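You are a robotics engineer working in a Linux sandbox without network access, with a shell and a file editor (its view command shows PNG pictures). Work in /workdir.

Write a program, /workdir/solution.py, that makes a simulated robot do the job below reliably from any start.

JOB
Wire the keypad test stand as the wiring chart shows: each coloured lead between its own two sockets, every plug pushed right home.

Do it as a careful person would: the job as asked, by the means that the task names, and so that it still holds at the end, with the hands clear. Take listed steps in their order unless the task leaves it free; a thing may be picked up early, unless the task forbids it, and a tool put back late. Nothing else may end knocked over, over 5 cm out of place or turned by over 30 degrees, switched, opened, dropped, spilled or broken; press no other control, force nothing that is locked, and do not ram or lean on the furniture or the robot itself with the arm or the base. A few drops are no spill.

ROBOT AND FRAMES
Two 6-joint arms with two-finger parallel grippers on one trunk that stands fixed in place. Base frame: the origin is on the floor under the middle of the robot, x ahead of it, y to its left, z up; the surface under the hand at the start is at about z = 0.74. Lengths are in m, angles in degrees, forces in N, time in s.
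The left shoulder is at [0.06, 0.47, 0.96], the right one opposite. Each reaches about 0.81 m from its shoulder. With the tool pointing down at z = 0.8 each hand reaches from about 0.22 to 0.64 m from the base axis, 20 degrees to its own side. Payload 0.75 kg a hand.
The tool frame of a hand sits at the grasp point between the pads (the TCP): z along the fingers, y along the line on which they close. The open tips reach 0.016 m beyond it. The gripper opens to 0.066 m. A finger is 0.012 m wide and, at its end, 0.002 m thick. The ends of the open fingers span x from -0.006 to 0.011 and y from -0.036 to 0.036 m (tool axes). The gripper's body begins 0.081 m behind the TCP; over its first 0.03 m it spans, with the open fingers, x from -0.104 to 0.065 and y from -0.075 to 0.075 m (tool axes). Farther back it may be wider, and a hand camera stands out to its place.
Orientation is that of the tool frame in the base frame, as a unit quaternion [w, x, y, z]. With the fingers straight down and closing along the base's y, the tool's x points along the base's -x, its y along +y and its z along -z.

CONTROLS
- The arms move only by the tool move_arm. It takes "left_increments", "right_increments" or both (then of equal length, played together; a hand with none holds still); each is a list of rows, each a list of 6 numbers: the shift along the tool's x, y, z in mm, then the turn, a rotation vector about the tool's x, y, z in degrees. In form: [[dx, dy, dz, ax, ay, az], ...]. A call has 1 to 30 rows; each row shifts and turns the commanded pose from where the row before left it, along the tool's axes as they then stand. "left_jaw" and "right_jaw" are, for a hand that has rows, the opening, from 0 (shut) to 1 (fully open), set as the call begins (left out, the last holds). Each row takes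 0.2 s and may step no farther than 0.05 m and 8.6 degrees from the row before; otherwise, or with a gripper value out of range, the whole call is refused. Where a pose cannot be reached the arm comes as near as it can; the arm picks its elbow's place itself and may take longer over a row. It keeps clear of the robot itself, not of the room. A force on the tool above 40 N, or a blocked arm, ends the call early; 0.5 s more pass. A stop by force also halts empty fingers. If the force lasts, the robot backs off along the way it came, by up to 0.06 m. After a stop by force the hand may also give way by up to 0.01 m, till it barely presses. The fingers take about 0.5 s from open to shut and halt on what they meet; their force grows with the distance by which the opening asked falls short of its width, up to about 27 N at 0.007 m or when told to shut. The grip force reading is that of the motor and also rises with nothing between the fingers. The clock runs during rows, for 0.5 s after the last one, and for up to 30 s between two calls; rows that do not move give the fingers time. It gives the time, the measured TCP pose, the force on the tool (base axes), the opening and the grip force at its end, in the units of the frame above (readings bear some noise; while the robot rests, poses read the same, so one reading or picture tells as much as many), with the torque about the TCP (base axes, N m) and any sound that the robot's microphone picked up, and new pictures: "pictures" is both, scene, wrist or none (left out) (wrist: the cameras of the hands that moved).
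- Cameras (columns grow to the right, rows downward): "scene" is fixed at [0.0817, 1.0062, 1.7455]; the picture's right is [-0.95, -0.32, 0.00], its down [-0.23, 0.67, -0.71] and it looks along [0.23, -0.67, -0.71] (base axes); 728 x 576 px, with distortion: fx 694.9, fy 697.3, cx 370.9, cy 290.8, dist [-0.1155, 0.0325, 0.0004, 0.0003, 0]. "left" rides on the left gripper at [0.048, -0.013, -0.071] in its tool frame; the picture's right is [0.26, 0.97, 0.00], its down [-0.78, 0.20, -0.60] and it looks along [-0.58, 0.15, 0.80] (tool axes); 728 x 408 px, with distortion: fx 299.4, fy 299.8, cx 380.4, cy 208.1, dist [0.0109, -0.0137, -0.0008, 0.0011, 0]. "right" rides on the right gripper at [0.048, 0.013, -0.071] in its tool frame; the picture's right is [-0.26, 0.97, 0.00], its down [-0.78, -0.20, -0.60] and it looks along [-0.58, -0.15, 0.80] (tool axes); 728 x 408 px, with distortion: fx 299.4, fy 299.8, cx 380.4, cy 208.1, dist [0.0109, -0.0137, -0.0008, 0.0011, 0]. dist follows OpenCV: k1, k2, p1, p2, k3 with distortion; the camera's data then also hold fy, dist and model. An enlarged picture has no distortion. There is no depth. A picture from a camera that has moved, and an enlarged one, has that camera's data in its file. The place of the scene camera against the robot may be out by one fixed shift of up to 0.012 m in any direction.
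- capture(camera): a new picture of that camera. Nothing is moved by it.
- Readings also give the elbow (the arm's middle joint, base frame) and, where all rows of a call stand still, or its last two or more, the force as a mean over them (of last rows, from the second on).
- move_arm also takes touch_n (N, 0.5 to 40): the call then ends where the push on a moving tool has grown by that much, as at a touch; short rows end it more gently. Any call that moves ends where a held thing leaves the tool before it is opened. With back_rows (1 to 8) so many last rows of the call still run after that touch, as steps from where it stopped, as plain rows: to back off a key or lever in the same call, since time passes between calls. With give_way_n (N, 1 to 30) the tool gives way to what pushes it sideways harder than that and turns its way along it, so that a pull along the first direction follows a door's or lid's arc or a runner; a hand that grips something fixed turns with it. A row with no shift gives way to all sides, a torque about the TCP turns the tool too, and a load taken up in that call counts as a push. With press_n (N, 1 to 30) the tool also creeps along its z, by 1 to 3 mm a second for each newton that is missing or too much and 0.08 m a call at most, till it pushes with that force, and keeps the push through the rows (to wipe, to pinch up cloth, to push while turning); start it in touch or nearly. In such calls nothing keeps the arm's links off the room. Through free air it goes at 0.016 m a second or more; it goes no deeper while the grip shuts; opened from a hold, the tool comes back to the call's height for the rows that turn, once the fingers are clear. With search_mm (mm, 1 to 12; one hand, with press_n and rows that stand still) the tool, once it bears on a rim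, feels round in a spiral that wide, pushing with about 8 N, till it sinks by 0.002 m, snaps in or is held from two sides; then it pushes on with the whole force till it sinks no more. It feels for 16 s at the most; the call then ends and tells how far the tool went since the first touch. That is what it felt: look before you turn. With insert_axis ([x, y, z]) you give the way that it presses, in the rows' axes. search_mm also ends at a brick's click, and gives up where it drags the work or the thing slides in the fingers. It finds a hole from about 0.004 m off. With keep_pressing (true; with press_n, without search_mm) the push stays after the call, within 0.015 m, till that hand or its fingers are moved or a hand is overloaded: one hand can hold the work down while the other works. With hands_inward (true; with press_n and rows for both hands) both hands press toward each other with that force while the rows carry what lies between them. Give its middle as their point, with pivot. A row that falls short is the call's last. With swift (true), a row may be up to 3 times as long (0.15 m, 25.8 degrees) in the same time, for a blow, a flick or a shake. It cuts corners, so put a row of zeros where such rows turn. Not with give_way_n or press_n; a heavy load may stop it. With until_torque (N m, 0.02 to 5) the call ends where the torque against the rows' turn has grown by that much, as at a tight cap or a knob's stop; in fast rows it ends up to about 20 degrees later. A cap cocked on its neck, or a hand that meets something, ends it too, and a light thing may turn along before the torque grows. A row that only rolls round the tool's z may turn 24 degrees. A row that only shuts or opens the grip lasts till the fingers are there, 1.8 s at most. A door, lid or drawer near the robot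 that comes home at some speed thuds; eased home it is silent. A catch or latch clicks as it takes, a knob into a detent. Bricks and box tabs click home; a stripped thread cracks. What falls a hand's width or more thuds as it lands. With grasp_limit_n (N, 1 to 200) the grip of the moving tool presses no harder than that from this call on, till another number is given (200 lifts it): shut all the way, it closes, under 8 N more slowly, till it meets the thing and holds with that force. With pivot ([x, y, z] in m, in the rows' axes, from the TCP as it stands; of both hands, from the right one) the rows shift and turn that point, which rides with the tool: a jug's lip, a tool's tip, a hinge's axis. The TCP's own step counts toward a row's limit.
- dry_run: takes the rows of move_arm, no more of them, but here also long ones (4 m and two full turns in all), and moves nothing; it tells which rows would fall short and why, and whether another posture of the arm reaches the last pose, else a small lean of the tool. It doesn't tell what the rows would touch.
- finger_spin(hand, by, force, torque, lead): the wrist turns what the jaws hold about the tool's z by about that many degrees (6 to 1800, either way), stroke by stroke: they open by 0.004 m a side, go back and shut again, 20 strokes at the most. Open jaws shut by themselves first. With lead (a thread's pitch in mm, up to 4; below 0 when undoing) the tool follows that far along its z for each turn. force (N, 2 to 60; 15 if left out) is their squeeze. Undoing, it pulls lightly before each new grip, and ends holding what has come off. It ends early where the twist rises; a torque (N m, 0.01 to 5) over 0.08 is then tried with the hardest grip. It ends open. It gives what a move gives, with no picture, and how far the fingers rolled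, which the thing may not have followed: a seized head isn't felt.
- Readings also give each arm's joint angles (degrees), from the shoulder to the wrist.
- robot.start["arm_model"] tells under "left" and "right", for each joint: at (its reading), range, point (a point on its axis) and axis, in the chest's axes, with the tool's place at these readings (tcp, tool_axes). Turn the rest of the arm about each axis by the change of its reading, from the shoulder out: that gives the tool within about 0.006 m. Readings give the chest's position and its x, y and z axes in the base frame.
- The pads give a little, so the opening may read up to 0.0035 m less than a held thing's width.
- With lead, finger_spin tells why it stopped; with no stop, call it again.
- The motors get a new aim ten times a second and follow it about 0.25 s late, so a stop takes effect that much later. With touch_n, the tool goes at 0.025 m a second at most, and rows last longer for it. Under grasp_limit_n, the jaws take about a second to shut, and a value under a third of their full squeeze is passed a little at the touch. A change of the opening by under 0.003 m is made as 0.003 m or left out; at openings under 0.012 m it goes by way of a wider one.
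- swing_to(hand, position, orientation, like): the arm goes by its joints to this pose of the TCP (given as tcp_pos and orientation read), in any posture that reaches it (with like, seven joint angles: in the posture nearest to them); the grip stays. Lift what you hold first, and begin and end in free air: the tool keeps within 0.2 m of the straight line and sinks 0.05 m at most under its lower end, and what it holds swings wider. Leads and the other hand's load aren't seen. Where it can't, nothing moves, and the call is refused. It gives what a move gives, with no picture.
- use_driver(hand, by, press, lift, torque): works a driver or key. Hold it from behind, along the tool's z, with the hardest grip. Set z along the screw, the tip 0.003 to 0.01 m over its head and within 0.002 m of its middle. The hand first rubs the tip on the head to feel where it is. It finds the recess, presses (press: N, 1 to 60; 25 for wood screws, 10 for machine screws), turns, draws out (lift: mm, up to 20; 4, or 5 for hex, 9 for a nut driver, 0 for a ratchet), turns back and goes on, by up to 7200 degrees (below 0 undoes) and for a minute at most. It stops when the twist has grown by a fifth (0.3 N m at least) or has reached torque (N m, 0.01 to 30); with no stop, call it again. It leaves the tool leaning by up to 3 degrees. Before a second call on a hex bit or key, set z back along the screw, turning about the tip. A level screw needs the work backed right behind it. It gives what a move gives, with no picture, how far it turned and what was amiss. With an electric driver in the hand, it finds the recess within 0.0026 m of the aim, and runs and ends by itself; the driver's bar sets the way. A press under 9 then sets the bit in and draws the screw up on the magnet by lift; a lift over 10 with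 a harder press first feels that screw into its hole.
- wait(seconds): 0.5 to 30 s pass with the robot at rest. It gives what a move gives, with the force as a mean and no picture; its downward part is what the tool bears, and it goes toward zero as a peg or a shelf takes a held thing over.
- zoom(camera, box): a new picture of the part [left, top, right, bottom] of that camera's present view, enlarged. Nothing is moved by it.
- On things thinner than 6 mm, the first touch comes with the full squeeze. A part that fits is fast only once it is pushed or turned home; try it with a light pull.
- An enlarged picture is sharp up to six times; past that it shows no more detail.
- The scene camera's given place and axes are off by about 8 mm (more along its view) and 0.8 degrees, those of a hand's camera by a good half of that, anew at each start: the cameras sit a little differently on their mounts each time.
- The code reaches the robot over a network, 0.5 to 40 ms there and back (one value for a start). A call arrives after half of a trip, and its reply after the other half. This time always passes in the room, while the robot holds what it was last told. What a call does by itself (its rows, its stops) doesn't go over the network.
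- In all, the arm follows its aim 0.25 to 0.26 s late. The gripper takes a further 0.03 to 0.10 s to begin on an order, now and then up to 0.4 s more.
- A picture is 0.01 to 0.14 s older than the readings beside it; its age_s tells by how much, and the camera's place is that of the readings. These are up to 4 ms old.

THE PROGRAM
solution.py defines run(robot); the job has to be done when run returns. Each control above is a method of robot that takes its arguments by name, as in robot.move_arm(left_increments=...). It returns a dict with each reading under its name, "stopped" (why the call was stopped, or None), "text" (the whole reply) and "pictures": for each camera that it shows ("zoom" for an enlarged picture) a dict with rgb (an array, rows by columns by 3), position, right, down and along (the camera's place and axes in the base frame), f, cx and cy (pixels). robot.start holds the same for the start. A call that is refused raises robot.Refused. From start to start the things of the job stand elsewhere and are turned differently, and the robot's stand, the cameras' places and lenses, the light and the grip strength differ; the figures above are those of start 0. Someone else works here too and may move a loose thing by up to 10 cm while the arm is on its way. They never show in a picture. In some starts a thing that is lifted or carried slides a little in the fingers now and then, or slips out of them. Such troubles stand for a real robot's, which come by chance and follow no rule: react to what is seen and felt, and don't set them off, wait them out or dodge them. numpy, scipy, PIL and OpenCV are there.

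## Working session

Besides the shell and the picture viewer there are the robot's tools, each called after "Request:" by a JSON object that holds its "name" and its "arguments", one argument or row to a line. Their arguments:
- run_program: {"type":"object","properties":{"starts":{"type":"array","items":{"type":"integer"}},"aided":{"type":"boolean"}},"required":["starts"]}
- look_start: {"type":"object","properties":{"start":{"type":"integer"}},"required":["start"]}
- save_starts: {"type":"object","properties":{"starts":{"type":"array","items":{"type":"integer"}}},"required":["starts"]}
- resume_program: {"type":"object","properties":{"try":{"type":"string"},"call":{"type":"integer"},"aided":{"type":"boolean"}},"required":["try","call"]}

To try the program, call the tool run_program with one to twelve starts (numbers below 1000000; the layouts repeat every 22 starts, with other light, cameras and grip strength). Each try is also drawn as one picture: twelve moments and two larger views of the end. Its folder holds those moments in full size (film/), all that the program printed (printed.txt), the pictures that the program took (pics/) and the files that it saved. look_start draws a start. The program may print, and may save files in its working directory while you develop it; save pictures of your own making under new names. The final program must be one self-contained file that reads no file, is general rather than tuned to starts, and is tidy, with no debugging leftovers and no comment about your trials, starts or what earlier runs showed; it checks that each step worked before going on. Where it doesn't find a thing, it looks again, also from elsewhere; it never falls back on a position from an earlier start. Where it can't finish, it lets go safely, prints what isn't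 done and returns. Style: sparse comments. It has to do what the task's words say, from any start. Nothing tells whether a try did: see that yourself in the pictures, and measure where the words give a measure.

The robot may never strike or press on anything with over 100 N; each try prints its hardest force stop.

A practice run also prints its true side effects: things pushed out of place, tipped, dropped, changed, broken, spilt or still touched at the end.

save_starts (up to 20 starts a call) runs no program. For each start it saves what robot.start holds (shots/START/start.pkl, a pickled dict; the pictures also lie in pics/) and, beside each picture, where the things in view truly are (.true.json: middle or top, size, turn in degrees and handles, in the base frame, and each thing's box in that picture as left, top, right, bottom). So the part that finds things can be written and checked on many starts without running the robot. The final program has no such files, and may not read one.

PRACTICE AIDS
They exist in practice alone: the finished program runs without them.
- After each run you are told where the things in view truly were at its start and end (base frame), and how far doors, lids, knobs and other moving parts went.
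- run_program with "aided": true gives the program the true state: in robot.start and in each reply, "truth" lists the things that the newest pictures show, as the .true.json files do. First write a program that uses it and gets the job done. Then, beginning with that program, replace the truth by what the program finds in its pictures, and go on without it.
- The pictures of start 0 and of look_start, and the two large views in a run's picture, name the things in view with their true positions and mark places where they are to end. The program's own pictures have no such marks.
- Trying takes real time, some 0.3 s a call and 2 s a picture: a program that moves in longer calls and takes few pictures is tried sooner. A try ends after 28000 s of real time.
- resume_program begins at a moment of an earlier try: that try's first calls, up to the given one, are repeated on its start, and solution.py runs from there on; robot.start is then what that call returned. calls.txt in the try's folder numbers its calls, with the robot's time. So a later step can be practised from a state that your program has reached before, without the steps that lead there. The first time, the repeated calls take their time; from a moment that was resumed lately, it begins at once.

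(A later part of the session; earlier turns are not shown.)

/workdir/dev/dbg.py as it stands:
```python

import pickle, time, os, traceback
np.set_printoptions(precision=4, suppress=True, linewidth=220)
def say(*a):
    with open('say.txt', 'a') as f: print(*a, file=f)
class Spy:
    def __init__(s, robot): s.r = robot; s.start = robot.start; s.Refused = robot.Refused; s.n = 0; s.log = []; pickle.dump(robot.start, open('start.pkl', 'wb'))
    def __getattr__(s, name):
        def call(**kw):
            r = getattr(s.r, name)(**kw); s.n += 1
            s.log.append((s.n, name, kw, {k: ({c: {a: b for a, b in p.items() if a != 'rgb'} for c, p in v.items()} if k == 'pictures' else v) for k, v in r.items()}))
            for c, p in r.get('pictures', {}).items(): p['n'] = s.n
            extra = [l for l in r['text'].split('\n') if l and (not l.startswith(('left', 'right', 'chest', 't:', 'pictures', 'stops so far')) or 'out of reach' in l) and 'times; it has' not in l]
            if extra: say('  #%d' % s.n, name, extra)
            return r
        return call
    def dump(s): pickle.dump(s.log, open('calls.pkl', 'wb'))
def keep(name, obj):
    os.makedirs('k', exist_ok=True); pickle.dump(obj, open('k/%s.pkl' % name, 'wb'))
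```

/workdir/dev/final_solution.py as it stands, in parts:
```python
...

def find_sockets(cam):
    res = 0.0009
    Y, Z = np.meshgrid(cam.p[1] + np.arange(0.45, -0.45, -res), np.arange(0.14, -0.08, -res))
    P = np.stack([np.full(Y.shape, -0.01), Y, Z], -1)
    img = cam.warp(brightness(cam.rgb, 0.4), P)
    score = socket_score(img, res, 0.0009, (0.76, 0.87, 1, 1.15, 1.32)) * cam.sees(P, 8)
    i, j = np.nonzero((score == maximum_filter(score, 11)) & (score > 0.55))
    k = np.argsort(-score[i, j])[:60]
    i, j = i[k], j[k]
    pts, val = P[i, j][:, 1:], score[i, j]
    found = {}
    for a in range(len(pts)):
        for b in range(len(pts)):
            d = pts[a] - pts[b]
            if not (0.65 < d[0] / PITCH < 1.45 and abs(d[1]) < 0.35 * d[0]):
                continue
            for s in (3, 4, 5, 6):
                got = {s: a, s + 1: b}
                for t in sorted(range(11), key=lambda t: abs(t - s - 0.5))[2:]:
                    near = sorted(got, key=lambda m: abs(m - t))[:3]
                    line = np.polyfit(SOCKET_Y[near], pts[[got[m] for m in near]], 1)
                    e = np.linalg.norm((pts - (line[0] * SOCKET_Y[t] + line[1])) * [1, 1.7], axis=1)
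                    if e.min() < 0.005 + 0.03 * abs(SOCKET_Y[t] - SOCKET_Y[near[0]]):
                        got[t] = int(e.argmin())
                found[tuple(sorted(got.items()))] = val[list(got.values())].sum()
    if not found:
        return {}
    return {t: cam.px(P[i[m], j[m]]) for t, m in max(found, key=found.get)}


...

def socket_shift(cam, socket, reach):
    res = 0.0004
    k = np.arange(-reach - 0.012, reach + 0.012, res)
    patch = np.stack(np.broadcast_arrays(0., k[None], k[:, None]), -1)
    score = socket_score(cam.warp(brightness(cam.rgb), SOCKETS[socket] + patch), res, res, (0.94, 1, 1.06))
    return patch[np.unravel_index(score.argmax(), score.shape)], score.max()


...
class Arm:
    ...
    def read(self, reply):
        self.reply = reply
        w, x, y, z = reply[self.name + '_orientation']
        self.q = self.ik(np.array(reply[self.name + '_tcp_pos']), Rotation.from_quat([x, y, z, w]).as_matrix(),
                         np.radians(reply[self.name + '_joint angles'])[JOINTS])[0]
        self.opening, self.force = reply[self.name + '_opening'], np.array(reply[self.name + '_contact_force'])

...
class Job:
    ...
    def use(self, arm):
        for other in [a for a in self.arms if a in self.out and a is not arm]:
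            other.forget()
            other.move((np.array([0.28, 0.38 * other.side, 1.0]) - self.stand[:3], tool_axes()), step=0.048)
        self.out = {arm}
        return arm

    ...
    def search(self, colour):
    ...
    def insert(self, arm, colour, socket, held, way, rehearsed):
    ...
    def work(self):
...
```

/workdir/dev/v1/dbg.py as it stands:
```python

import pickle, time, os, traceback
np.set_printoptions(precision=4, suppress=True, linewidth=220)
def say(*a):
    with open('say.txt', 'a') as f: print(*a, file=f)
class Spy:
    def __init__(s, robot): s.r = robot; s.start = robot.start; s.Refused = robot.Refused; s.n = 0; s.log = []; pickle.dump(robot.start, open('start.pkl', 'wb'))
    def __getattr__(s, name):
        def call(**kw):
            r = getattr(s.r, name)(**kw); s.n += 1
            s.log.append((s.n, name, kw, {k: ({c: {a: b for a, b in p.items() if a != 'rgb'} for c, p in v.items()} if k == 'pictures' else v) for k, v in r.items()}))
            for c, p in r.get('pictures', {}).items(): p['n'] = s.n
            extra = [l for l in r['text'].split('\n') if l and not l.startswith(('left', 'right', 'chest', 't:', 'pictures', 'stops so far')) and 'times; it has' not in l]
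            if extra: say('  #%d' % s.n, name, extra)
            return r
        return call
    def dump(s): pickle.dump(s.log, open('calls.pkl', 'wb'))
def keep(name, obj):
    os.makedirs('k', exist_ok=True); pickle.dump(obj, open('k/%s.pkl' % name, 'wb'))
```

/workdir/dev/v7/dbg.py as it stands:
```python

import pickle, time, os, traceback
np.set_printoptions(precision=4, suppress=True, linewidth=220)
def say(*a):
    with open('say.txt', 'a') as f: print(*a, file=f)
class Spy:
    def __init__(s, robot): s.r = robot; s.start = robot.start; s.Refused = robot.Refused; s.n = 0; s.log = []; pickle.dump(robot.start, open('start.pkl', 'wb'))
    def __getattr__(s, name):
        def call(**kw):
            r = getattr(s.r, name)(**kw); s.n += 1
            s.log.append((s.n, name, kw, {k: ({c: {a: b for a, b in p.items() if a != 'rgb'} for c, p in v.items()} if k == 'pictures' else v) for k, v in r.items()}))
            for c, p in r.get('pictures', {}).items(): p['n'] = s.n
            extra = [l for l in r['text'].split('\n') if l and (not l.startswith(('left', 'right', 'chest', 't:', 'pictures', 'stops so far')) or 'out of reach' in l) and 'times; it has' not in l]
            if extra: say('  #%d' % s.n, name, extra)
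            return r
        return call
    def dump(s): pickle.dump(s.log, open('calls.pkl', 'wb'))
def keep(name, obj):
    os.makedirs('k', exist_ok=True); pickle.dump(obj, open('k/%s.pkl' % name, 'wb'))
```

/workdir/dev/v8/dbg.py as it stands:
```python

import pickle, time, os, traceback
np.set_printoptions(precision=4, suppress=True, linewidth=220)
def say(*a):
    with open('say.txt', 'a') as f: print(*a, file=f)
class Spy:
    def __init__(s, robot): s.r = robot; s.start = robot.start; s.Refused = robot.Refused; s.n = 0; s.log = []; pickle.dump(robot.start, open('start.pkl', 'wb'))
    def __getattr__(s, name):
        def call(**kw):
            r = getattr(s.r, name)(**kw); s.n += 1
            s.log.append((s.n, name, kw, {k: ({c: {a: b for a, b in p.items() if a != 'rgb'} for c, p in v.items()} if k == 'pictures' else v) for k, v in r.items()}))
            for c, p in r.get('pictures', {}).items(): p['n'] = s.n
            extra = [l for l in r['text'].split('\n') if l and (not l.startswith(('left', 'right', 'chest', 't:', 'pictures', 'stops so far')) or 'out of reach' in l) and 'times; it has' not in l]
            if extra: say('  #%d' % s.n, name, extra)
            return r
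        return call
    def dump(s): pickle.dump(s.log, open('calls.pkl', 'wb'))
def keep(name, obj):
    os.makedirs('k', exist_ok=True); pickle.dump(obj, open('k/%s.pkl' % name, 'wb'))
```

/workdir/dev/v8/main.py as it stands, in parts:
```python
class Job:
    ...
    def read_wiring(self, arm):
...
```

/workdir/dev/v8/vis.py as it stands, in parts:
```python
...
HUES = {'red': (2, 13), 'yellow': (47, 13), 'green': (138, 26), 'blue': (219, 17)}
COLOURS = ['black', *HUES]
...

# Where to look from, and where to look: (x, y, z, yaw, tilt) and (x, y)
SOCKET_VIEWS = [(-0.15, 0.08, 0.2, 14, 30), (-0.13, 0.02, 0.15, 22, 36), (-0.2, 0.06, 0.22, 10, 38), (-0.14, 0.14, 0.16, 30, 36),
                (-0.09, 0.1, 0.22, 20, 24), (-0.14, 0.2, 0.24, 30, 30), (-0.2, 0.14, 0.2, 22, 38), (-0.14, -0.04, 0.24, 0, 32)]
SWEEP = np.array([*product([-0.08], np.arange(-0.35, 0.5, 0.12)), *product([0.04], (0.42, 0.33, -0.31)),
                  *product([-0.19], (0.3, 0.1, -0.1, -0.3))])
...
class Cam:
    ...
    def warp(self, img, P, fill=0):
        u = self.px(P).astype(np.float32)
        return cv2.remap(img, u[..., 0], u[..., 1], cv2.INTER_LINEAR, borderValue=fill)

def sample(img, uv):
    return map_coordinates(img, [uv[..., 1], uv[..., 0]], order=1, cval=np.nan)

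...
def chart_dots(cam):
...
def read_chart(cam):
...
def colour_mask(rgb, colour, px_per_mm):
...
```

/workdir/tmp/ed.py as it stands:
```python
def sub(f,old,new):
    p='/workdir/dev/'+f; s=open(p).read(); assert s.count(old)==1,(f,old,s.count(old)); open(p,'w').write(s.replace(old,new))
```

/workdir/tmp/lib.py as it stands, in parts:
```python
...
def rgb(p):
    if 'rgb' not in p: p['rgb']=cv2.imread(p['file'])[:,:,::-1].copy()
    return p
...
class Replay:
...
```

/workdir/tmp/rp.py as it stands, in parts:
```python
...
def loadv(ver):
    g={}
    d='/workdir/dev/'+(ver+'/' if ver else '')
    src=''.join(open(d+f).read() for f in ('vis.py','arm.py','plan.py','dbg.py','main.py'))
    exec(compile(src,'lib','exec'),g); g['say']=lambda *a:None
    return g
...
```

View /workdir/tmp/o.png

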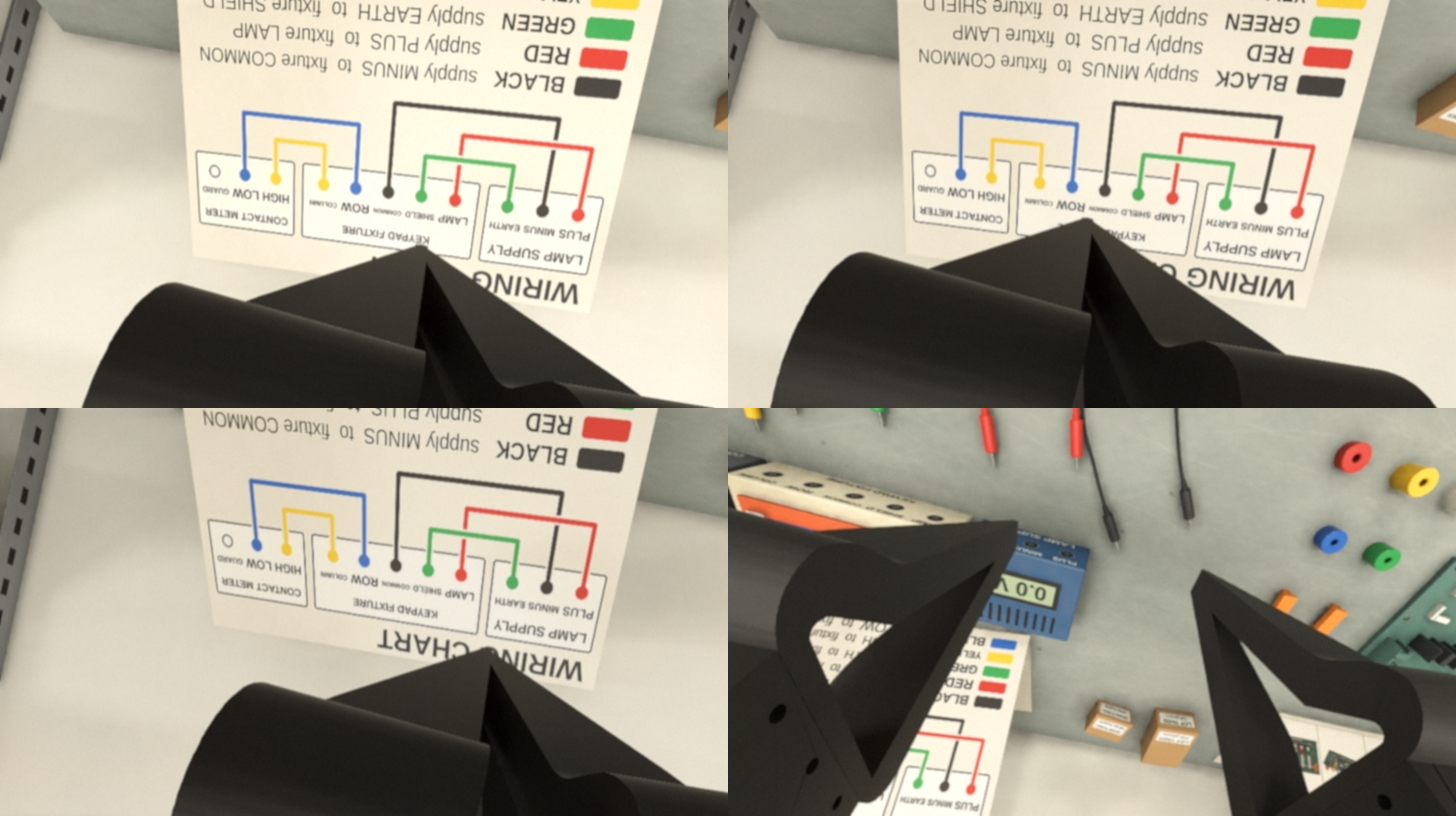

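```bash
cd /workdir; cat runs/040_start101/pics/027_zoom.json | head -c 700; echo; cat > tmp/c1.py <<'E'
import json,cv2,numpy as np,sys
exec(open('/workdir/dev/vis.py').read())
np.set_printoptions(precision=4,suppress=True)
def load(f,stand):
    j=json.load(open(f+'.json')); j['rgb']=cv2.imread(f+'.png')[:,:,::-1].copy()
    j['position']=np.array(j['position'])-stand
    return Cam(j)
out=[]
for n in ('027','030','032'):
    cam=load(f'/workdir/runs/040_start101/pics/{n}_zoom',np.array([0.456,0.135,0.74]))
    d=chart_dots(cam); print(n,[(round(a,3),round(b,3),c) for a,b,c in np.array(d,object)] ); print(read_chart(cam))
    res=0.0007
    Y, Z = np.meshgrid(np.arange(0.42, -0.42, -res), np.arange(0.32, 0.1, -res))
    img = cam.warp(cam.rgb, np.stack([np.full(Y.shape, 0.25), Y, Z], -1))
    m=np.zeros_like(img)
    for c,col in zip(COLOURS,[(255,255,255),(255,0,0),(255,255,0),(0,255,0),(0,0,255)]):
        m[colour_mask(img,c,0.001/res)>0.6]=col
    out+= [img,m] if n=='027' else [m]
cv2.imwrite('/workdir/tmp/o.png',np.vstack(out)[:,:,::-1])
E
python tmp/c1.py
```

```text
{"position": [0.2395, 0.196, 1.1514], "right": [-0.0225, 0.9871, -0.1587], "down": [0.0808, 0.1599, 0.9838], "along": [0.9964, 0.0094, -0.0834], "f": 562.8, "cx": 410.4, "cy": 376.4, "age_s": 0.088}
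027 [(np.float64(0.185), np.float64(0.212), 'red'), (np.float64(0.172), np.float64(0.1), 'black'), (np.float64(0.162), np.float64(0.32), 'black'), (np.float64(0.154), np.float64(0.214), 'black'), (np.float64(0.093), np.float64(0.32), 'black'), (np.float64(0.078), np.float64(0.217), 'red'), (np.float64(0.022), np.float64(0.22), 'black'), (np.float64(-0.034), np.float64(0.222), 'yellow'), (np.float64(-0.041), np.float64(0.32), 'black'), (np.float64(-0.075), np.float64(0.224), 'yellow')]
None
030 [(np.float64(0.176), np.float64(0.209), 'red'), (np.float64(0.145), np.float64(0.211), 'black'), (np.float64(0.136), np.float64(0.32), 'black'), (np.float64(0.069), np.float64(0.214), 'red'), (np.float64(0.05), np.float64(0.32), 'black'), (np.float64(0.011), np.float64(0.216), 'black'), (np.float64(-0.045), np.float64(0.219), 'yellow'), (np.float64(-0.086), np.float64(0.22), 'yellow'), (np.float64(-0.196), np.float64(0.32), 'black')]
None
032 [(np.float64(0.208), np.float64(0.32), 'black'), (np.float64(0.186), np.float64(0.207), 'red'), (np.float64(0.167), np.float64(0.1), 'black'), (np.float64(0.155), np.float64(0.208), 'black'), (np.float64(0.145), np.float64(0.32), 'black'), (np.float64(0.115), np.float64(0.27), 'black'), (np.float64(0.081), np.float64(0.21), 'red'), (np.float64(0.03), np.float64(0.32), 'black'), (np.float64(0.025), np.float64(0.212), 'black'), (np.float64(-0.029), np.float64(0.213), 'yellow'), (np.float64(-0.069), np.float64(0.214), 'yellow')]
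None
```

View /workdir/tmp/o.png

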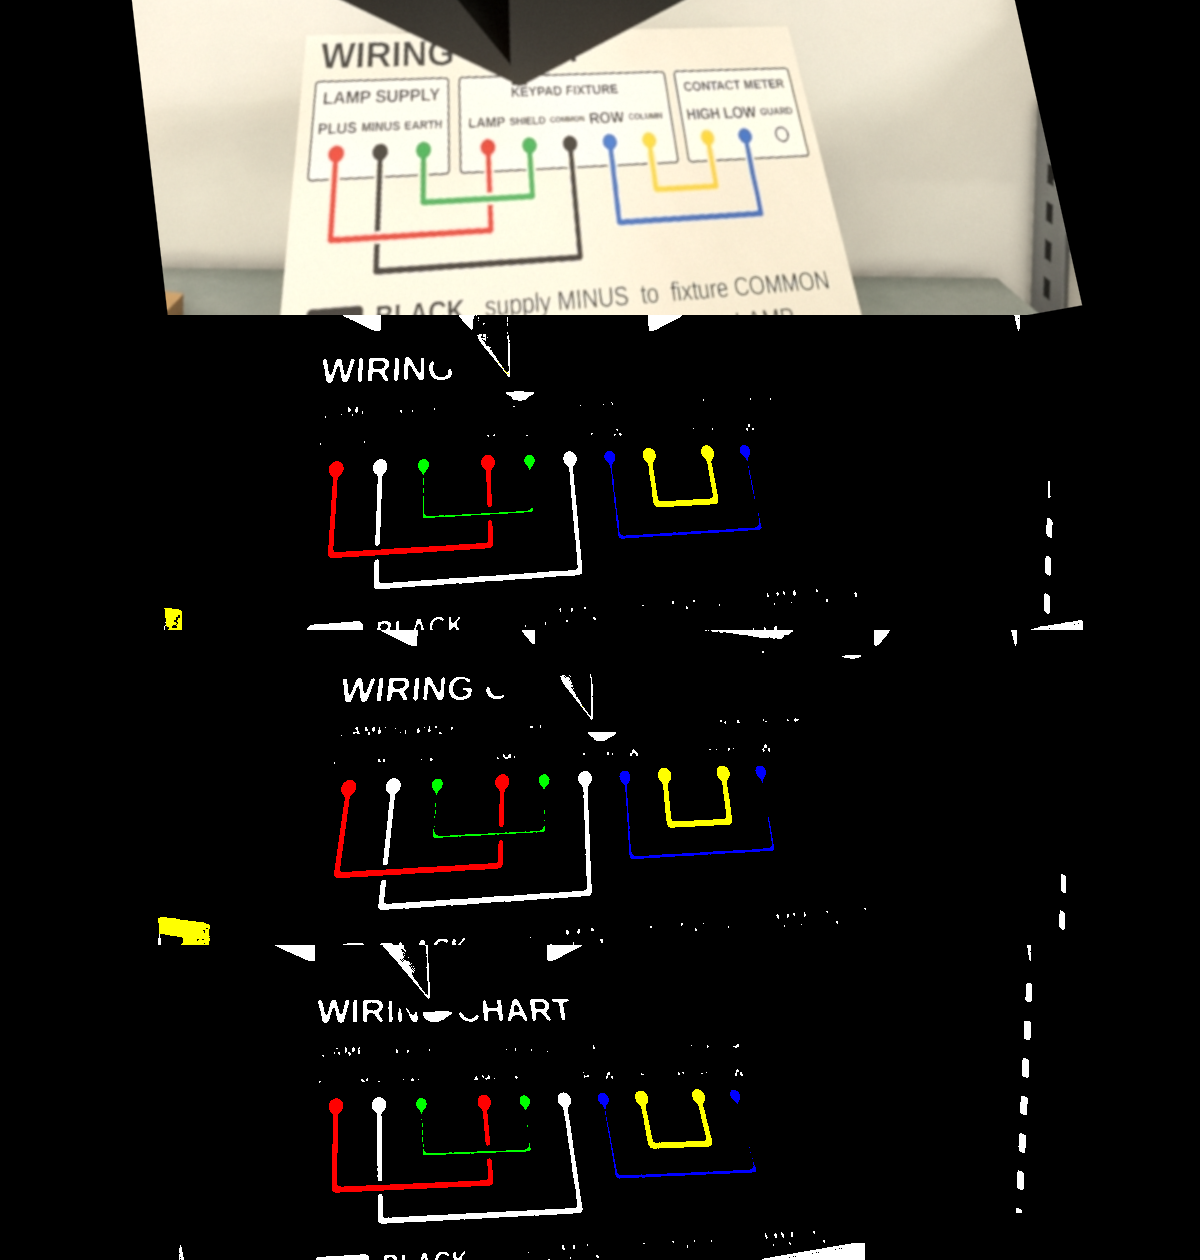

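```bash
cd /workdir; ls shots | tr '\n' ' '; echo; cat tmp/lib.py | head -40; cat tmp/ed.py; grep -n "def chart_dots" -A16 dev/vis.py; grep -n "def read_wiring" -A12 dev/main.py; grep -n "def work" -A22 dev/main.py
```

```text
0 1 10 11 12 13 14 15 16 17 18 19 2 20 21 22 23 24 25 26 27 28 29 3 30 31 32 33 34 35 36 37 38 39 4 5 6 7 8 9 
import pickle, sys, os, glob
import numpy as np
sys.path.insert(0,'/workdir/tmp')
from sheet import sheet
def load(*extra):
    g={}
    src=''.join(open('/workdir/dev/'+f).read() for f in ('vis.py','arm.py')+extra)
    exec(compile(src,'lib','exec'),g); g['say']=print
    np.set_printoptions(precision=4, suppress=True, linewidth=220)
    return g
import cv2
def replies(run):
    log=pickle.load(open(f'/workdir/runs/{run}/calls.pkl','rb'))
    files=[f for f in sorted(glob.glob(f'/workdir/runs/{run}/pics/*.png')) if not os.path.basename(f).startswith('000_')]
    for n,name,kw,r in log:
        for c,p in r.get('pictures',{}).items():
            k=next(i for i,f in enumerate(files) if f.endswith('_'+c+'.png'))
            p['file']=files.pop(k); p['n']=n
    return log
def rgb(p):
    if 'rgb' not in p: p['rgb']=cv2.imread(p['file'])[:,:,::-1].copy()
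    return p
class Done(BaseException): pass
class Replay:
    class Refused(Exception): pass
    def __init__(s,run,stop=None):
        s.log=replies(run); s.n=0; s.stop=stop or len(s.log)
        f=f'/workdir/runs/{run}/start.pkl'
        s.start=pickle.load(open(f if os.path.exists(f) else '/workdir/shots/%s/start.pkl'%run.split('start')[1],'rb'))
        s.start.setdefault('truth',[])
    def __getattr__(s,name):
        def call(**kw):
            if s.n>=s.stop: raise Done()
            n,nm,k,r=s.log[s.n]; s.n+=1
            if nm!=name: print('MISMATCH',n,nm,name); raise Done()
            for p in r.get('pictures',{}).values(): rgb(p)
            return r
        return call
def sub(f,old,new):
    p='/workdir/dev/'+f; s=open(p).read(); assert s.count(old)==1,(f,old,s.count(old)); open(p,'w').write(s.replace(old,new))
277:def chart_dots(cam):
278-    res = 0.0007
279-    Y, Z = np.meshgrid(np.arange(0.42, -0.42, -res), np.arange(0.32, 0.1, -res))
280-    img = cam.warp(cam.rgb, np.stack([np.full(Y.shape, 0.25), Y, Z], -1))
281-    around = np.stack([np.cos(np.arange(24) * np.pi / 12), np.sin(np.arange(24) * np.pi / 12)], 1)
282-    dots = []
283-    for colour in COLOURS:
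284-        mask = (colour_mask(img, colour, 0.001 / res) > 0.6).astype(np.uint8)
285-        depth = cv2.GaussianBlur(cv2.distanceTransform(mask, cv2.DIST_L2, 5), (0, 0), 1)
286-        for i, j in zip(*np.nonzero((depth == maximum_filter(depth, 21)) & (depth > 0.0033 / res) & (depth < 0.008 / res))):
287-            if np.nanmean(sample(mask.astype(np.float32), [j, i] + around * (1.3 * depth[i, j] + 5))) < 0.2:
288-                dots.append((Y[i, j], Z[i, j], colour))
289-    return sorted(dots, reverse=True)
290-
291-def read_chart(cam):
292-    dots = chart_dots(cam)
293-    at = np.array([d[:2] for d in dots])
85:    def read_wiring(self, arm):
86-        for x, y, z, tilt in ((-0.13, 0.06, 0.4, 46), (-0.08, 0.0, 0.38, 44), (-0.1, 0.12, 0.36, 52)):
87-            self.use(arm).move(([x, arm.side * y, z], tool_axes(-10 * arm.side, tilt)), jaw=0, step=0.048)
88-            wiring = read_chart(arm.camera(arm.zoom([[0.25, 0.3, 0.21], [0.25, -0.32, 0.21]], 10)))
89-            say('wiring', wiring)
90-            if wiring:
91-                return wiring
92-        raise Failed('the wiring chart could not be read')
93-
94-    def table_mask(self, arm, cam):
95-        usable = arm.unhidden(cam.pic)
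96-        for lo, hi in STAND_BOXES + [plug_box(s) for s in self.plugged]:
97-            points = np.array([*product(np.linspace(lo[0], hi[0], 4), np.linspace(lo[1], hi[1], 13), (max(lo[2], 0), hi[2]))])
708:    def work(self):
709-        left, right = self.arms
710-        self.calibrate(right)
711-        self.survey(right, (-0.05, -0.19, -0.33))
712-        self.calibrate(left)
713-        self.wiring = self.read_wiring(left)
714-        self.survey(left, (0.38, 0.23, 0.09))
715-        self.find_crossings()
716-        say('lying', {c: [(round(s, 2), (o[:2] * 1000).round().tolist(), round(heading(a))) for s, o, a in v] for c, v in self.lying.items()})
717-        for _ in range(3):
718-            self.wire_all()
719-            say('===== check', 'call', self.arms[0].robot.n)
720-            self.home = {s for s in sorted(self.plugged, reverse=right in self.out) if self.attempt(self.make_sure, s)}
721-            if self.home == set(self.wiring):
722-                return
723-
724-    def report(self):
725-        say('DONE', sorted(self.home), self.tries)
726-        if not self.wiring:
727-            print('Not done: no lead has been wired.')
728-        for socket in sorted(set(self.wiring) - self.home):
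729-            colour = self.wiring[socket]
730-            why = self.troubles.get(colour, 'it could not be confirmed')
```

```bash
cd /workdir; ls shots/13 shots/13/*| head -20; python - <<'E'
import json,glob
f=glob.glob('/workdir/shots/13/**/*scene*.true.json',recursive=True)[0]
j=json.load(open(f)); print(str(j)[:1500])
E
cat tmp/lay.py | head -20
```

```text
shots/13/start.pkl

shots/13:
pics
start.pkl

shots/13/pics:
000_left.json
000_left.png
000_left.true.json
000_right.json
000_right.png
000_right.true.json
000_scene.json
000_scene.png
000_scene.true.json
{'time_s': 0.0, 'things': [{'name': 'black test lead', 'centre': [0.307, 0.394, 0.743], 'corners': [[0.249, 0.402, 0.742], [0.283, 0.344, 0.742], [0.4, 0.396, 0.746], [0.35, 0.471, 0.746]], 'top_z': 0.746, 'box': [314, 428, 469, 482]}, {'name': 'black plug', 'centre': [0.372, 0.486, 0.746], 'size': [0.013, 0.013, 0.057], 'yaw': -56.0, 'tilt': 90, 'foot_top_z': [0.74, 0.753], 'box': [254, 470, 323, 489]}, {'name': 'black plug', 'centre': [0.422, 0.411, 0.746], 'size': [0.013, 0.013, 0.057], 'yaw': -56.0, 'tilt': 90, 'foot_top_z': [0.74, 0.753], 'box': [254, 425, 314, 440]}, {'name': 'red test lead', 'centre': [0.253, 0.283, 0.743], 'corners': [[0.204, 0.311, 0.742], [0.219, 0.24, 0.742], [0.339, 0.257, 0.746], [0.318, 0.344, 0.746]], 'top_z': 0.746, 'box': [411, 388, 535, 441]}, {'name': 'red plug', 'centre': [0.344, 0.35, 0.746], 'size': [0.013, 0.013, 0.057], 'yaw': -77.0, 'tilt': 90, 'foot_top_z': [0.74, 0.753], 'box': [356, 415, 412, 430]}, {'name': 'red plug', 'centre': [0.365, 0.263, 0.746], 'size': [0.013, 0.013, 0.057], 'yaw': -77.0, 'tilt': 90, 'foot_top_z': [0.74, 0.753], 'box': [373, 381, 423, 395]}, {'name': 'green test lead', 'centre': [0.26, 0.093, 0.743], 'corners': [[0.212, 0.123, 0.742], [0.217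, 0.054, 0.742], [0.343, 0.059, 0.746], [0.332, 0.148, 0.746]], 'top_z': 0.746, 'box': [459, 336, 565, 372]}, {'name': 'green plug', 'centre': [0.358, 0.151, 0.746], 'size': [0.013, 0.013, 0.057], 'yaw': -83.0, 'tilt': 90, 'foot_top_z': [0.74, 0.753], 'box': [415, 351, 4
import json,glob,numpy as np
for s in range(22):
    t=json.load(open(glob.glob(f'shots/{s}/pics/*scene*.true.json')[0])); t=t if isinstance(t,list) else t['things']
    if s==0: print([(x['name'],x.get('centre')) for x in t if 'plug' not in x['name'] and 'lead' not in x['name']], [k for k in t[0]])
```

```bash
cd /workdir; cat > tmp/charts.py <<'E'
import json,glob,re,os,pickle,numpy as np
stand={}
for f in sorted(glob.glob('/workdir/runs/*/say.txt')):
    s=int(f.split('start')[1].split('/')[0])%22
    l=[l for l in open(f) if l.startswith('refit')]
    if len(l)>4:
        v=[float(x) for x in re.search(r'\[([^\]]*)\]',l[-1]).group(1).split()]
        stand[s]=np.array([round((v[0]-.006)/.05)*.05+.006, round((v[1]+.015)/.05)*.05-.015,.74])
print({k:tuple(v[:2].round(3).tolist()) for k,v in sorted(stand.items())})
out=[]
for d in sorted(glob.glob('/workdir/runs/*')):
    s=int(d.split('start')[1])
    for f in sorted(glob.glob(d+'/pics/0[0-5]*_zoom.json')):
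        j=json.load(open(f))
        if j['along'][0]>0.97 and j['position'][2]>1.09 and j['f']<800 and s%22 in stand: out.append((f[:-5],stand[s%22]))
pickle.dump((stand,out),open('/workdir/tmp/charts.pkl','wb')); print(len(out), len({f.split('start')[1].split('/')[0] for f,_ in out}))
E
python tmp/charts.py
```

```text
{0: (0.506, 0.085), 1: (0.506, 0.085), 2: (0.506, 0.035), 3: (0.556, 0.135), 4: (0.506, 0.135), 5: (0.456, 0.085), 6: (0.506, 0.085), 7: (0.506, 0.085), 8: (0.456, 0.035), 9: (0.506, 0.085), 10: (0.506, 0.035), 11: (0.506, 0.035), 12: (0.506, 0.035), 13: (0.456, 0.135), 14: (0.456, 0.035), 15: (0.556, 0.135), 16: (0.506, 0.085), 17: (0.456, 0.085), 18: (0.506, -0.015), 19: (0.456, 0.085), 20: (0.506, 0.035), 21: (0.506, 0.135)}
53 48
```

```bash
cd /workdir; sed -i "s/j\['along'\]\[0\]>0.97 and j\['position'\]\[2\]>1.09 and j\['f'\]<800/j['along'][0]>0.9 and j['position'][2]>1.08 and abs(j['along'][2])<0.3/" tmp/charts.py; python tmp/charts.py | tail -1; ls runs | wc -l; for d in runs/*; do echo $(ls $d/pics 2>/dev/null | wc -l); done | sort -n | uniq -c | head -5
cat > tmp/c2.py <<'E'
import json,cv2,numpy as np,sys,pickle,time
exec(open('/workdir/dev/vis.py').read())
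stand,files=pickle.load(open('/workdir/tmp/charts.pkl','rb'))
def load(f,stand):
    j=json.load(open(f+'.json')); j['rgb']=cv2.imread(f+'.png')[:,:,::-1].copy()
    j['position']=np.array(j['position'])-stand
    return Cam(j)
TRUE={1:'black',5:'black',0:'red',3:'red',2:'green',4:'green',7:'yellow',8:'yellow',6:'blue',9:'blue'}
def spoil(rgb,gain,cast,blur,noise):
    x=cv2.GaussianBlur(rgb.astype(np.float32),(0,0),blur) if blur else rgb.astype(np.float32)
    return np.clip(x*gain*np.array(cast)+np.random.default_rng(0).normal(0,noise,x.shape),0,255).astype(np.uint8)
seen=set(); use=[]
for f,s in files:
    k=(f.split('start')[1])
    if k not in seen: seen.add(k); use.append((f,s))
for name,sp in [('plain',(1,[1,1,1],0,0)),('warm',(1.1,[1.07,1,.9],1.,2)),('cold',(1.1,[.92,1,1.1],1.,2)),('dark',(.5,[1,1,1],1.,5))]:
    bad=[];wrong=0;t=time.time()
    for f,s in use:
        cam=load(f,s); cam.rgb=spoil(cam.rgb,*sp)
        try: w=read_chart(cam)
        except Exception as e: w=None; print(e)
        if w!=TRUE: bad.append(f.split('runs/')[1].replace('/pics','')); wrong+=w is not None
    print(name,len(use),'unread',len(bad),'wrong',wrong,round((time.time()-t)/len(use),2),bad[:6])
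E
python tmp/c2.py
```

```text
53 48
136
     80 0
      2 1
      1 4
      1 46
      1 48
plain 51 unread 5 wrong 0 0.19 ['033_start64/027_zoom', '040_start101/027_zoom', '040_start101/030_zoom', '040_start101/032_zoom', '040_start107/027_zoom']
warm 51 unread 27 wrong 0 0.16 ['033_start64/027_zoom', '033_start67/027_zoom', '033_start68/027_zoom', '033_start69/027_zoom', '033_start71/027_zoom', '033_start72/027_zoom']
cold 51 unread 5 wrong 0 0.15 ['033_start64/027_zoom', '040_start101/027_zoom', '040_start101/030_zoom', '040_start101/032_zoom', '040_start107/027_zoom']
dark 51 unread 18 wrong 0 0.14 ['033_start64/027_zoom', '033_start67/027_zoom', '033_start68/027_zoom', '033_start69/027_zoom', '033_start73/027_zoom', '034_start78/027_zoom']
```

```bash
cd /workdir; python - <<'E'
import sys; sys.path.insert(0,'tmp')
from ed import sub
s=open('dev/vis.py').read()
a=s.index('def chart_dots'); b=s.index('def read_chart')
new='''def nearest_colour(rgb):
    hue, saturation, _ = cv2.cvtColor(rgb[None, None], cv2.COLOR_RGB2HSV)[0, 0]
    return 'black' if saturation < 0.33 else min(HUES, key=lambda c: abs((hue - HUES[c][0] + 180) % 360 - 180))

def chart_dots(cam):
    res = 0.0007
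    Y, Z = np.meshgrid(np.arange(0.42, -0.42, -res), np.arange(0.32, 0.1, -res))
    img = cv2.GaussianBlur(cam.warp(cam.rgb, np.stack([np.full(Y.shape, 0.25), Y, Z], -1)) + np.float32(1), (0, 0), 1)
    on_white = img / cv2.morphologyEx(img, cv2.MORPH_CLOSE, np.ones((31, 31), np.uint8))
    ink = 1 - on_white.min(2)
    mask = (ink > np.maximum(0.55 * maximum_filter(ink, 15), 0.25)).astype(np.uint8)
    depth = cv2.GaussianBlur(cv2.distanceTransform(mask, cv2.DIST_L2, 5), (0, 0), 1)
    around = np.stack([np.cos(np.arange(24) * np.pi / 12), np.sin(np.arange(24) * np.pi / 12)], 1)
    dots = []
    for i, j in zip(*np.nonzero((depth == maximum_filter(depth, 21)) & (depth > 0.003 / res) & (depth < 0.008 / res))):
        alone = np.nanmean(sample(mask.astype(np.float32), [j, i] + around * (1.3 * depth[i, j] + 4))) < 0.3
        if alone and all(np.hypot(Y[i, j] - y, Z[i, j] - z) > 0.008 for y, z, _ in dots):
            dots.append((Y[i, j], Z[i, j], nearest_colour(on_white[i, j])))
    return sorted(dots, reverse=True)

'''
open('dev/vis.py','w').write(s[:a]+new+s[b:])
E
python tmp/c2.py
cat > tmp/c3.py <<'E'
src=open('/workdir/tmp/c2.py').read().split("for name,sp")[0]
exec(src)
s=open('/workdir/dev/vis.py').read()
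s=s.replace("nearest_colour(on_white[i, j])))","nearest_colour(on_white[i, j]))); LOG.append((Y[i,j],Z[i,j],depth[i,j]*res*1000,np.nanmean(sample(mask.astype(np.float32), [j, i] + around * (1.3 * depth[i, j] + 4))),*cv2.cvtColor(on_white[i,j][None,None],cv2.COLOR_RGB2HSV)[0,0],COLOURS.index(dots[-1][2])))")
exec(s); np.set_printoptions(precision=2,suppress=True,linewidth=200)
for name,sp in [('plain',(1,[1,1,1],0,0)),('warm',(1.1,[1.07,1,.9],1.,2)),('cold',(1.1,[.92,1,1.1],1.,2)),('dark',(.5,[1,1,1],1.,5))]:
    A=[];extra=[]
    for f,st in use:
        LOG=[]; cam=load(f,st); cam.rgb=spoil(cam.rgb,*sp); chart_dots(cam); L=np.array(LOG)
        z=np.median(L[L[:,-1]>0,1]); k=abs(L[:,1]-z)<0.018; A.append(L[k]); extra.append(k.sum())
    A=np.vstack(A); print(name,np.bincount(extra))
    for c in range(5):
        a=A[A[:,-1]==c]; a[:,4]=(a[:,4]+40)%360-40; print('  ',COLOURS[c],len(a),a[:,2:7].min(0),a[:,2:7].max(0))
E
python tmp/c3.py
```

```text
plain 51 unread 0 wrong 0 0.13 []
warm 51 unread 0 wrong 0 0.14 []
cold 51 unread 0 wrong 0 0.14 []
dark 51 unread 0 wrong 0 0.13 []
plain [ 0  0  0  0  0  0  0  4  1  5 40  1]
   black 98 [  3.83   0.04 -39.28   0.     0.15] [  5.29   0.26 308.81   0.16   0.36]
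   red 92 [3.94 0.04 0.53 0.62 0.8 ] [5.23 0.08 4.85 0.7  0.96]
   yellow 102 [ 3.28  0.04 45.87  0.69  0.96] [ 5.06  0.08 50.38  0.8   1.  ]
   green 102 [  3.97   0.04 128.45   0.5    0.66] [  5.2    0.08 140.37   0.61   0.74]
   blue 98 [  3.29   0.04 217.84   0.58   0.79] [  5.2    0.08 220.11   0.72   0.86]
warm [ 0  0  0  0  0  0  0  4  2  4 40  1]
   black 97 [  3.79   0.04 -33.01   0.01   0.2 ] [  5.15   0.22 319.12   0.3    0.42]
   red 92 [ 3.86  0.04 -0.04  0.64  0.82] [5.15 0.08 7.28 0.74 1.  ]
   yellow 102 [ 3.28  0.04 45.03  0.69  0.96] [ 4.98  0.08 57.07  0.8   1.  ]
   green 102 [  3.92   0.04 118.49   0.46   0.66] [  5.04   0.08 140.01   0.61   0.81]
   blue 98 [  3.03   0.01 215.77   0.5    0.82] [  5.15   0.08 224.88   0.72   0.86]
cold [ 0  0  0  0  0  0  0  5  1  4 40  1]
   black 97 [  3.79   0.04 -21.27   0.02   0.2 ] [  5.15   0.22 309.63   0.2    0.37]
   red 92 [ 3.76  0.04 -2.65  0.59  0.82] [5.15 0.08 4.73 0.69 0.96]
   yellow 102 [ 3.2   0.01 46.08  0.65  0.96] [ 4.85  0.08 57.68  0.8   1.  ]
   green 102 [  3.95   0.04 131.96   0.51   0.66] [  5.04   0.08 147.73   0.61   0.81]
   blue 97 [  3.28   0.04 217.96   0.62   0.82] [  5.15   0.08 222.48   0.73   1.  ]
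dark [ 0  0  0  0  0  0  0  3  3  4 39  2]
   black 99 [  3.01   0.04 -32.83   0.01   0.17] [  5.15   0.26 319.53   0.27   0.68]
   red 92 [ 3.83  0.04 -3.44  0.62  0.77] [5.18 0.08 7.84 0.72 0.92]
   yellow 102 [ 3.28  0.04 43.88  0.68  0.91] [ 4.89  0.09 52.82  0.82  0.99]
   green 102 [  3.95   0.04 126.97   0.48   0.62] [  5.03   0.08 145.42   0.64   0.73]
   blue 98 [  3.27   0.04 214.95   0.57   0.79] [  5.12   0.08 224.89   0.73   0.87]
```

```bash
cd /workdir; python - <<'E'
import sys; sys.path.insert(0,'tmp')
from ed import sub
sub('vis.py',"""    hue, saturation, _ = cv2.cvtColor(rgb[None, None], cv2.COLOR_RGB2HSV)[0, 0]
    return 'black' if saturation < 0.33 else""","""    hue = cv2.cvtColor(rgb[None, None], cv2.COLOR_RGB2HSV)[0, 0, 0]
    return 'black' if np.ptp(rgb) < 0.2 else""")
sub('vis.py',"(depth > 0.003 / res)","(depth > 0.0027 / res)")
sub('main.py',"""    def read_wiring(self, arm):
        for x, y, z, tilt in ((-0.13, 0.06, 0.4, 46), (-0.08, 0.0, 0.38, 44), (-0.1, 0.12, 0.36, 52)):
""","""    def read_wiring(self):
        for arm, (x, y, z, tilt) in product(self.arms, CHART_VIEWS):
""")
sub('main.py',"self.read_wiring(left)","self.read_wiring()")
sub('vis.py',"SWEEP = np.array(","CHART_VIEWS = [(-0.13, 0.06, 0.4, 46), (-0.08, 0.0, 0.38, 44), (-0.1, 0.12, 0.36, 52)]\nSWEEP = np.array(")
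sub('vis.py',"(x, y, z, yaw, tilt) and (x, y)","(x, y, z, yaw, tilt), (x, y, z, tilt) and (x, y)")
E
python tmp/c2.py; cat tmp/rp.py | head -30; cat tmp/dv.py | head -30
```

```text
plain 51 unread 0 wrong 0 0.14 []
warm 51 unread 0 wrong 0 0.12 []
cold 51 unread 0 wrong 0 0.11 []
dark 51 unread 0 wrong 0 0.12 []
# replay a run with the code version that made it; collects hooks
import sys; sys.path.insert(0,'/workdir/tmp')
from lib import *
def loadv(ver):
    g={}
    d='/workdir/dev/'+(ver+'/' if ver else '')
    src=''.join(open(d+f).read() for f in ('vis.py','arm.py','plan.py','dbg.py','main.py'))
    exec(compile(src,'lib','exec'),g); g['say']=lambda *a:None
    return g
def collect(run,ver):
    g=loadv(ver); r=Replay(run); r.dump=lambda:None; out=[]
    def wrap(name):
        f=g[name]
        def w(cam,*a,**k):
            res=f(cam,*a,**k)
            pic={x:v for x,v in cam.pic.items() if x!='rgb'}
            out.append(dict(fn=name,n=r.n,pic=pic,R=cam.R,p=cam.p,args=[x for x in a if not callable(x) and getattr(x,'size',0)<100 and not isinstance(x,list)],res=(tuple(res) if name=='fit_plug' else res) if name!='fit_rings' else (res[0] and (res[0].R,res[0].p),res[1]),
              arms=[(x.name,x.q.copy(),x.opening,x.mount_R,x.mount_p,x.pose()) for x in job.out],stand=job.stand.copy(),plugged=set(job.plugged),
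              grid=(a[1][0,0],a[1][-1,-1]) if name=='find_plugs' else None))
            return res
        g[name]=w
    for n in ('fit_plug','find_plugs','fit_rings'): wrap(n)
    job=g['Job'](r)
    try: job.work()
    except Done: pass
    except Exception as e: print(e)
    pickle.dump(out,open(f'/workdir/runs/{run}/hooks.pkl','wb')); print(run,len(out),r.n)
if __name__=='__main__':
    for run in sys.argv[2:]: collect(run,sys.argv[1])
# dv.py runs...: replays with the dev code, tells where it first asks for something else than the run did
import sys; sys.path.insert(0,'/workdir/tmp')
from rp import *
for run in sys.argv[1:]:
    g=loadv(''); r=Replay(run); r.dump=lambda:None; said=[]; first=[]
    g['say']=lambda *a: said.append(' '.join(map(str,a)))
    class W:
        start=r.start; Refused=r.Refused
        n=property(lambda s:r.n)
        def dump(s): pass
        def __getattr__(s,name):
            def call(**kw):
                if r.n<len(r.log):
                    _,nm,k,_=r.log[r.n]
                    same=nm==name and k.keys()==kw.keys() and all(np.shape(k[x])==np.shape(kw[x]) and (isinstance(k[x],str) or abs(np.array(k[x])-np.array(kw[x])).max()<0.3) for x in k)
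                    if not same: first.append(r.n+1); raise Done()
                return getattr(r,name)(**kw)
            return call
    try: g['Job'](W()).work()
    except Done: pass
    except Exception as e: print('EXC',repr(e))
    print(run,'calls',len(r.log),'diverges',first)
    if first:
        keys=[l for l in said if l.startswith(('=====','   TOW','TROUB','   options'))][-2:]
        for l in keys: print('    ',l.replace('np.float64','').replace('array','').replace('  ','')[:220])
        old=[l.strip() for l in open(f'/workdir/runs/{run}/say.txt') if l.startswith('   TOW') and 'call %d '%(first[0]-1) in l]
        for l in old: print('  was',l.replace('np.float64','').replace('array','').replace('  ','')[:220])
```

```bash
cd /workdir; python - <<'E'
import glob,json,cv2,numpy as np
# colour of the table mat in the survey pictures, per run and camera
rows=[]
for d in sorted(glob.glob('/workdir/runs/0[3-4]*')):
    for c,i in (('right','012'),('left','03')):
        fs=[f for f in sorted(glob.glob(f'{d}/pics/0[0-4]*_{c}.png'))[1:] if json.load(open(f[:-3]+'json'))['along'][2]<-0.6 and json.load(open(f[:-3]+'json'))['position'][2]>0.97]
        if not fs: continue
        im=cv2.imread(fs[-1])[:,:,::-1].astype(np.float32); p=im[40:170,200:560]
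        m=np.median(p.reshape(-1,3),0); hp=p[...,1]-cv2.GaussianBlur(p[...,1],(0,0),1.5)
        rows.append((d.split('start')[1],c,m[1],m[0]/m[1],m[2]/m[1],np.median(abs(hp))*1.48))
A=np.array([r[2:] for r in rows]); np.set_printoptions(precision=3,suppress=True)
print(len(A)); print(np.percentile(A,[0,5,50,95,100],axis=0))
print([ (r[0],r[1],np.round(r[2:],2)) for r in rows if r[0] in('101','107','64')])
E
```

```text
99
[[114.      0.872   0.851   0.803]
 [132.9     0.918   0.908   0.941]
 [160.      0.965   0.957   1.372]
 [189.      1.019   1.012   2.489]
 [209.      1.075   1.045   2.685]]
[('64', 'right', array([163.  ,   0.99,   0.91,   1.6 ], dtype=float32)), ('64', 'left', array([130.  ,   0.97,   0.94,   1.83], dtype=float32)), ('101', 'right', array([161.  ,   0.94,   0.95,   0.93], dtype=float32)), ('107', 'right', array([163.  ,   1.03,   0.93,   1.29], dtype=float32)), ('107', 'left', array([170.  ,   1.05,   0.92,   1.26], dtype=float32))]
```

```bash
cd /workdir; cat > tmp/st.py <<'E'
# st.py ver runs...: perception under spoiled pictures
import sys; sys.path.insert(0,'/workdir/tmp')
from rp import *
import copy, collections
SP={'warm':(1.12,[1.07,1,.92],.7,1.5),'cold':(1.12,[.93,1,1.08],.7,1.5),'dark':(.65,[1,1,1],.5,2.5),'blur':(1,[1,1,1],1.3,1)}
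def spoil(rgb,gain,cast,blur,noise):
    x=cv2.GaussianBlur(rgb.astype(np.float32),(0,0),blur)
    return np.clip(x*gain*np.array(cast)+np.random.default_rng(0).normal(0,noise,x.shape),0,255).astype(np.uint8)
def go(run,ver):
    g=loadv(ver); h=loadv(''); r=Replay(run); r.dump=lambda:None; out=[]
    def sc(cam,k): return h['Cam'](dict(cam.pic,rgb=spoil(cam.rgb,*SP[k])),cam.R,cam.p)
    def wrap(name,cmp):
        f=g[name]
        def w(cam,*a,**kw):
            res=f(cam,*a,**kw)
            for k in SP:
                try: r2=h[name](sc(cam,k),*a,**kw)
                except Exception as e: out.append((name,k,r.n,'EXC',repr(e))); continue
                out.append((name,k,r.n,a[0] if a and isinstance(a[0],str) else '',cmp(res,r2,a)))
            return res
        g[name]=w
    wrap('find_sockets',lambda a,b,_:(len(a),len(b)))
    wrap('fit_plug',lambda a,b,_:(a.count,b.count,round(a.share,2),round(b.share,2),round(np.linalg.norm(a.origin+a.axis*.0136-b.origin-b.axis*.0136)*1000,2)))
    def cp(a,b,_): return [(round(s,2),round(max([t for t,d,_ in b if np.linalg.norm(c-d)<.008]+[0]),2)) for s,c,_ in a],[round(t,2) for t,d,_ in b if all(np.linalg.norm(c-d)>.008 for _,c,_ in a)]
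    wrap('find_plugs',cp)
    wrap('socket_shift',lambda a,b,_:(round(a[1],2),round(b[1],2),round(np.linalg.norm(a[0]-b[0])*1000,2)))
    wrap('draped',lambda a,b,_:(a,b))
    fr=g['fit_rings']
    def w(cam,views,which,about,sigma):
        res=fr(cam,views,which,about,sigma)
        for k in SP:
            r2=h['fit_rings'](cam,[(dict(p,rgb=spoil(p['rgb'],*SP[k])),u) for p,u in views],which,about,sigma)
            if res[0] is not None:
                d=np.linalg.norm((about-res[0].p)@res[0].R-(about-r2[0].p)@r2[0].R)*1000 if r2[0] is not None else 99
                out.append(('fit_rings',k,r.n,len(which),(res[1],r2[1],round(d,2))))
        return res
    g['fit_rings']=w
    cm=g['Arm'].calibrate_mount
    def c(self,pic):
        others={}
        for k in SP:
            a=copy.copy(self); ok=cm(a,dict(pic,rgb=spoil(pic['rgb'],*SP[k]))); others[k]=(ok,a.mount_p)
        ok=cm(self,pic)
        for k,(o,p) in others.items(): out.append(('mount',k,r.n,'',(ok,o,round(np.linalg.norm(p-self.mount_p)*1000,2))))
        return ok
    g['Arm'].calibrate_mount=c
    try: g['Job'](r).work()
    except Done: pass
    pickle.dump(out,open(f'/workdir/tmp/st_{run}.pkl','wb')); print(run,len(out),r.n,flush=True)
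for run in sys.argv[2:]: go(run,sys.argv[1])
E
export OMP_NUM_THREADS=1 OPENBLAS_NUM_THREADS=1; (python tmp/st.py v8 039_start88 039_start92 039_start95 039_start90 > tmp/a.txt 2>&1 &  python tmp/st.py v8 039_start93 039_start97 039_start98 039_start99 > tmp/b.txt 2>&1; wait); cat tmp/a.txt tmp/b.txt
```

```text
Still running in the background as job /tmp/bash_jobs.1000/aaeb645367fc (pid 5225).
```

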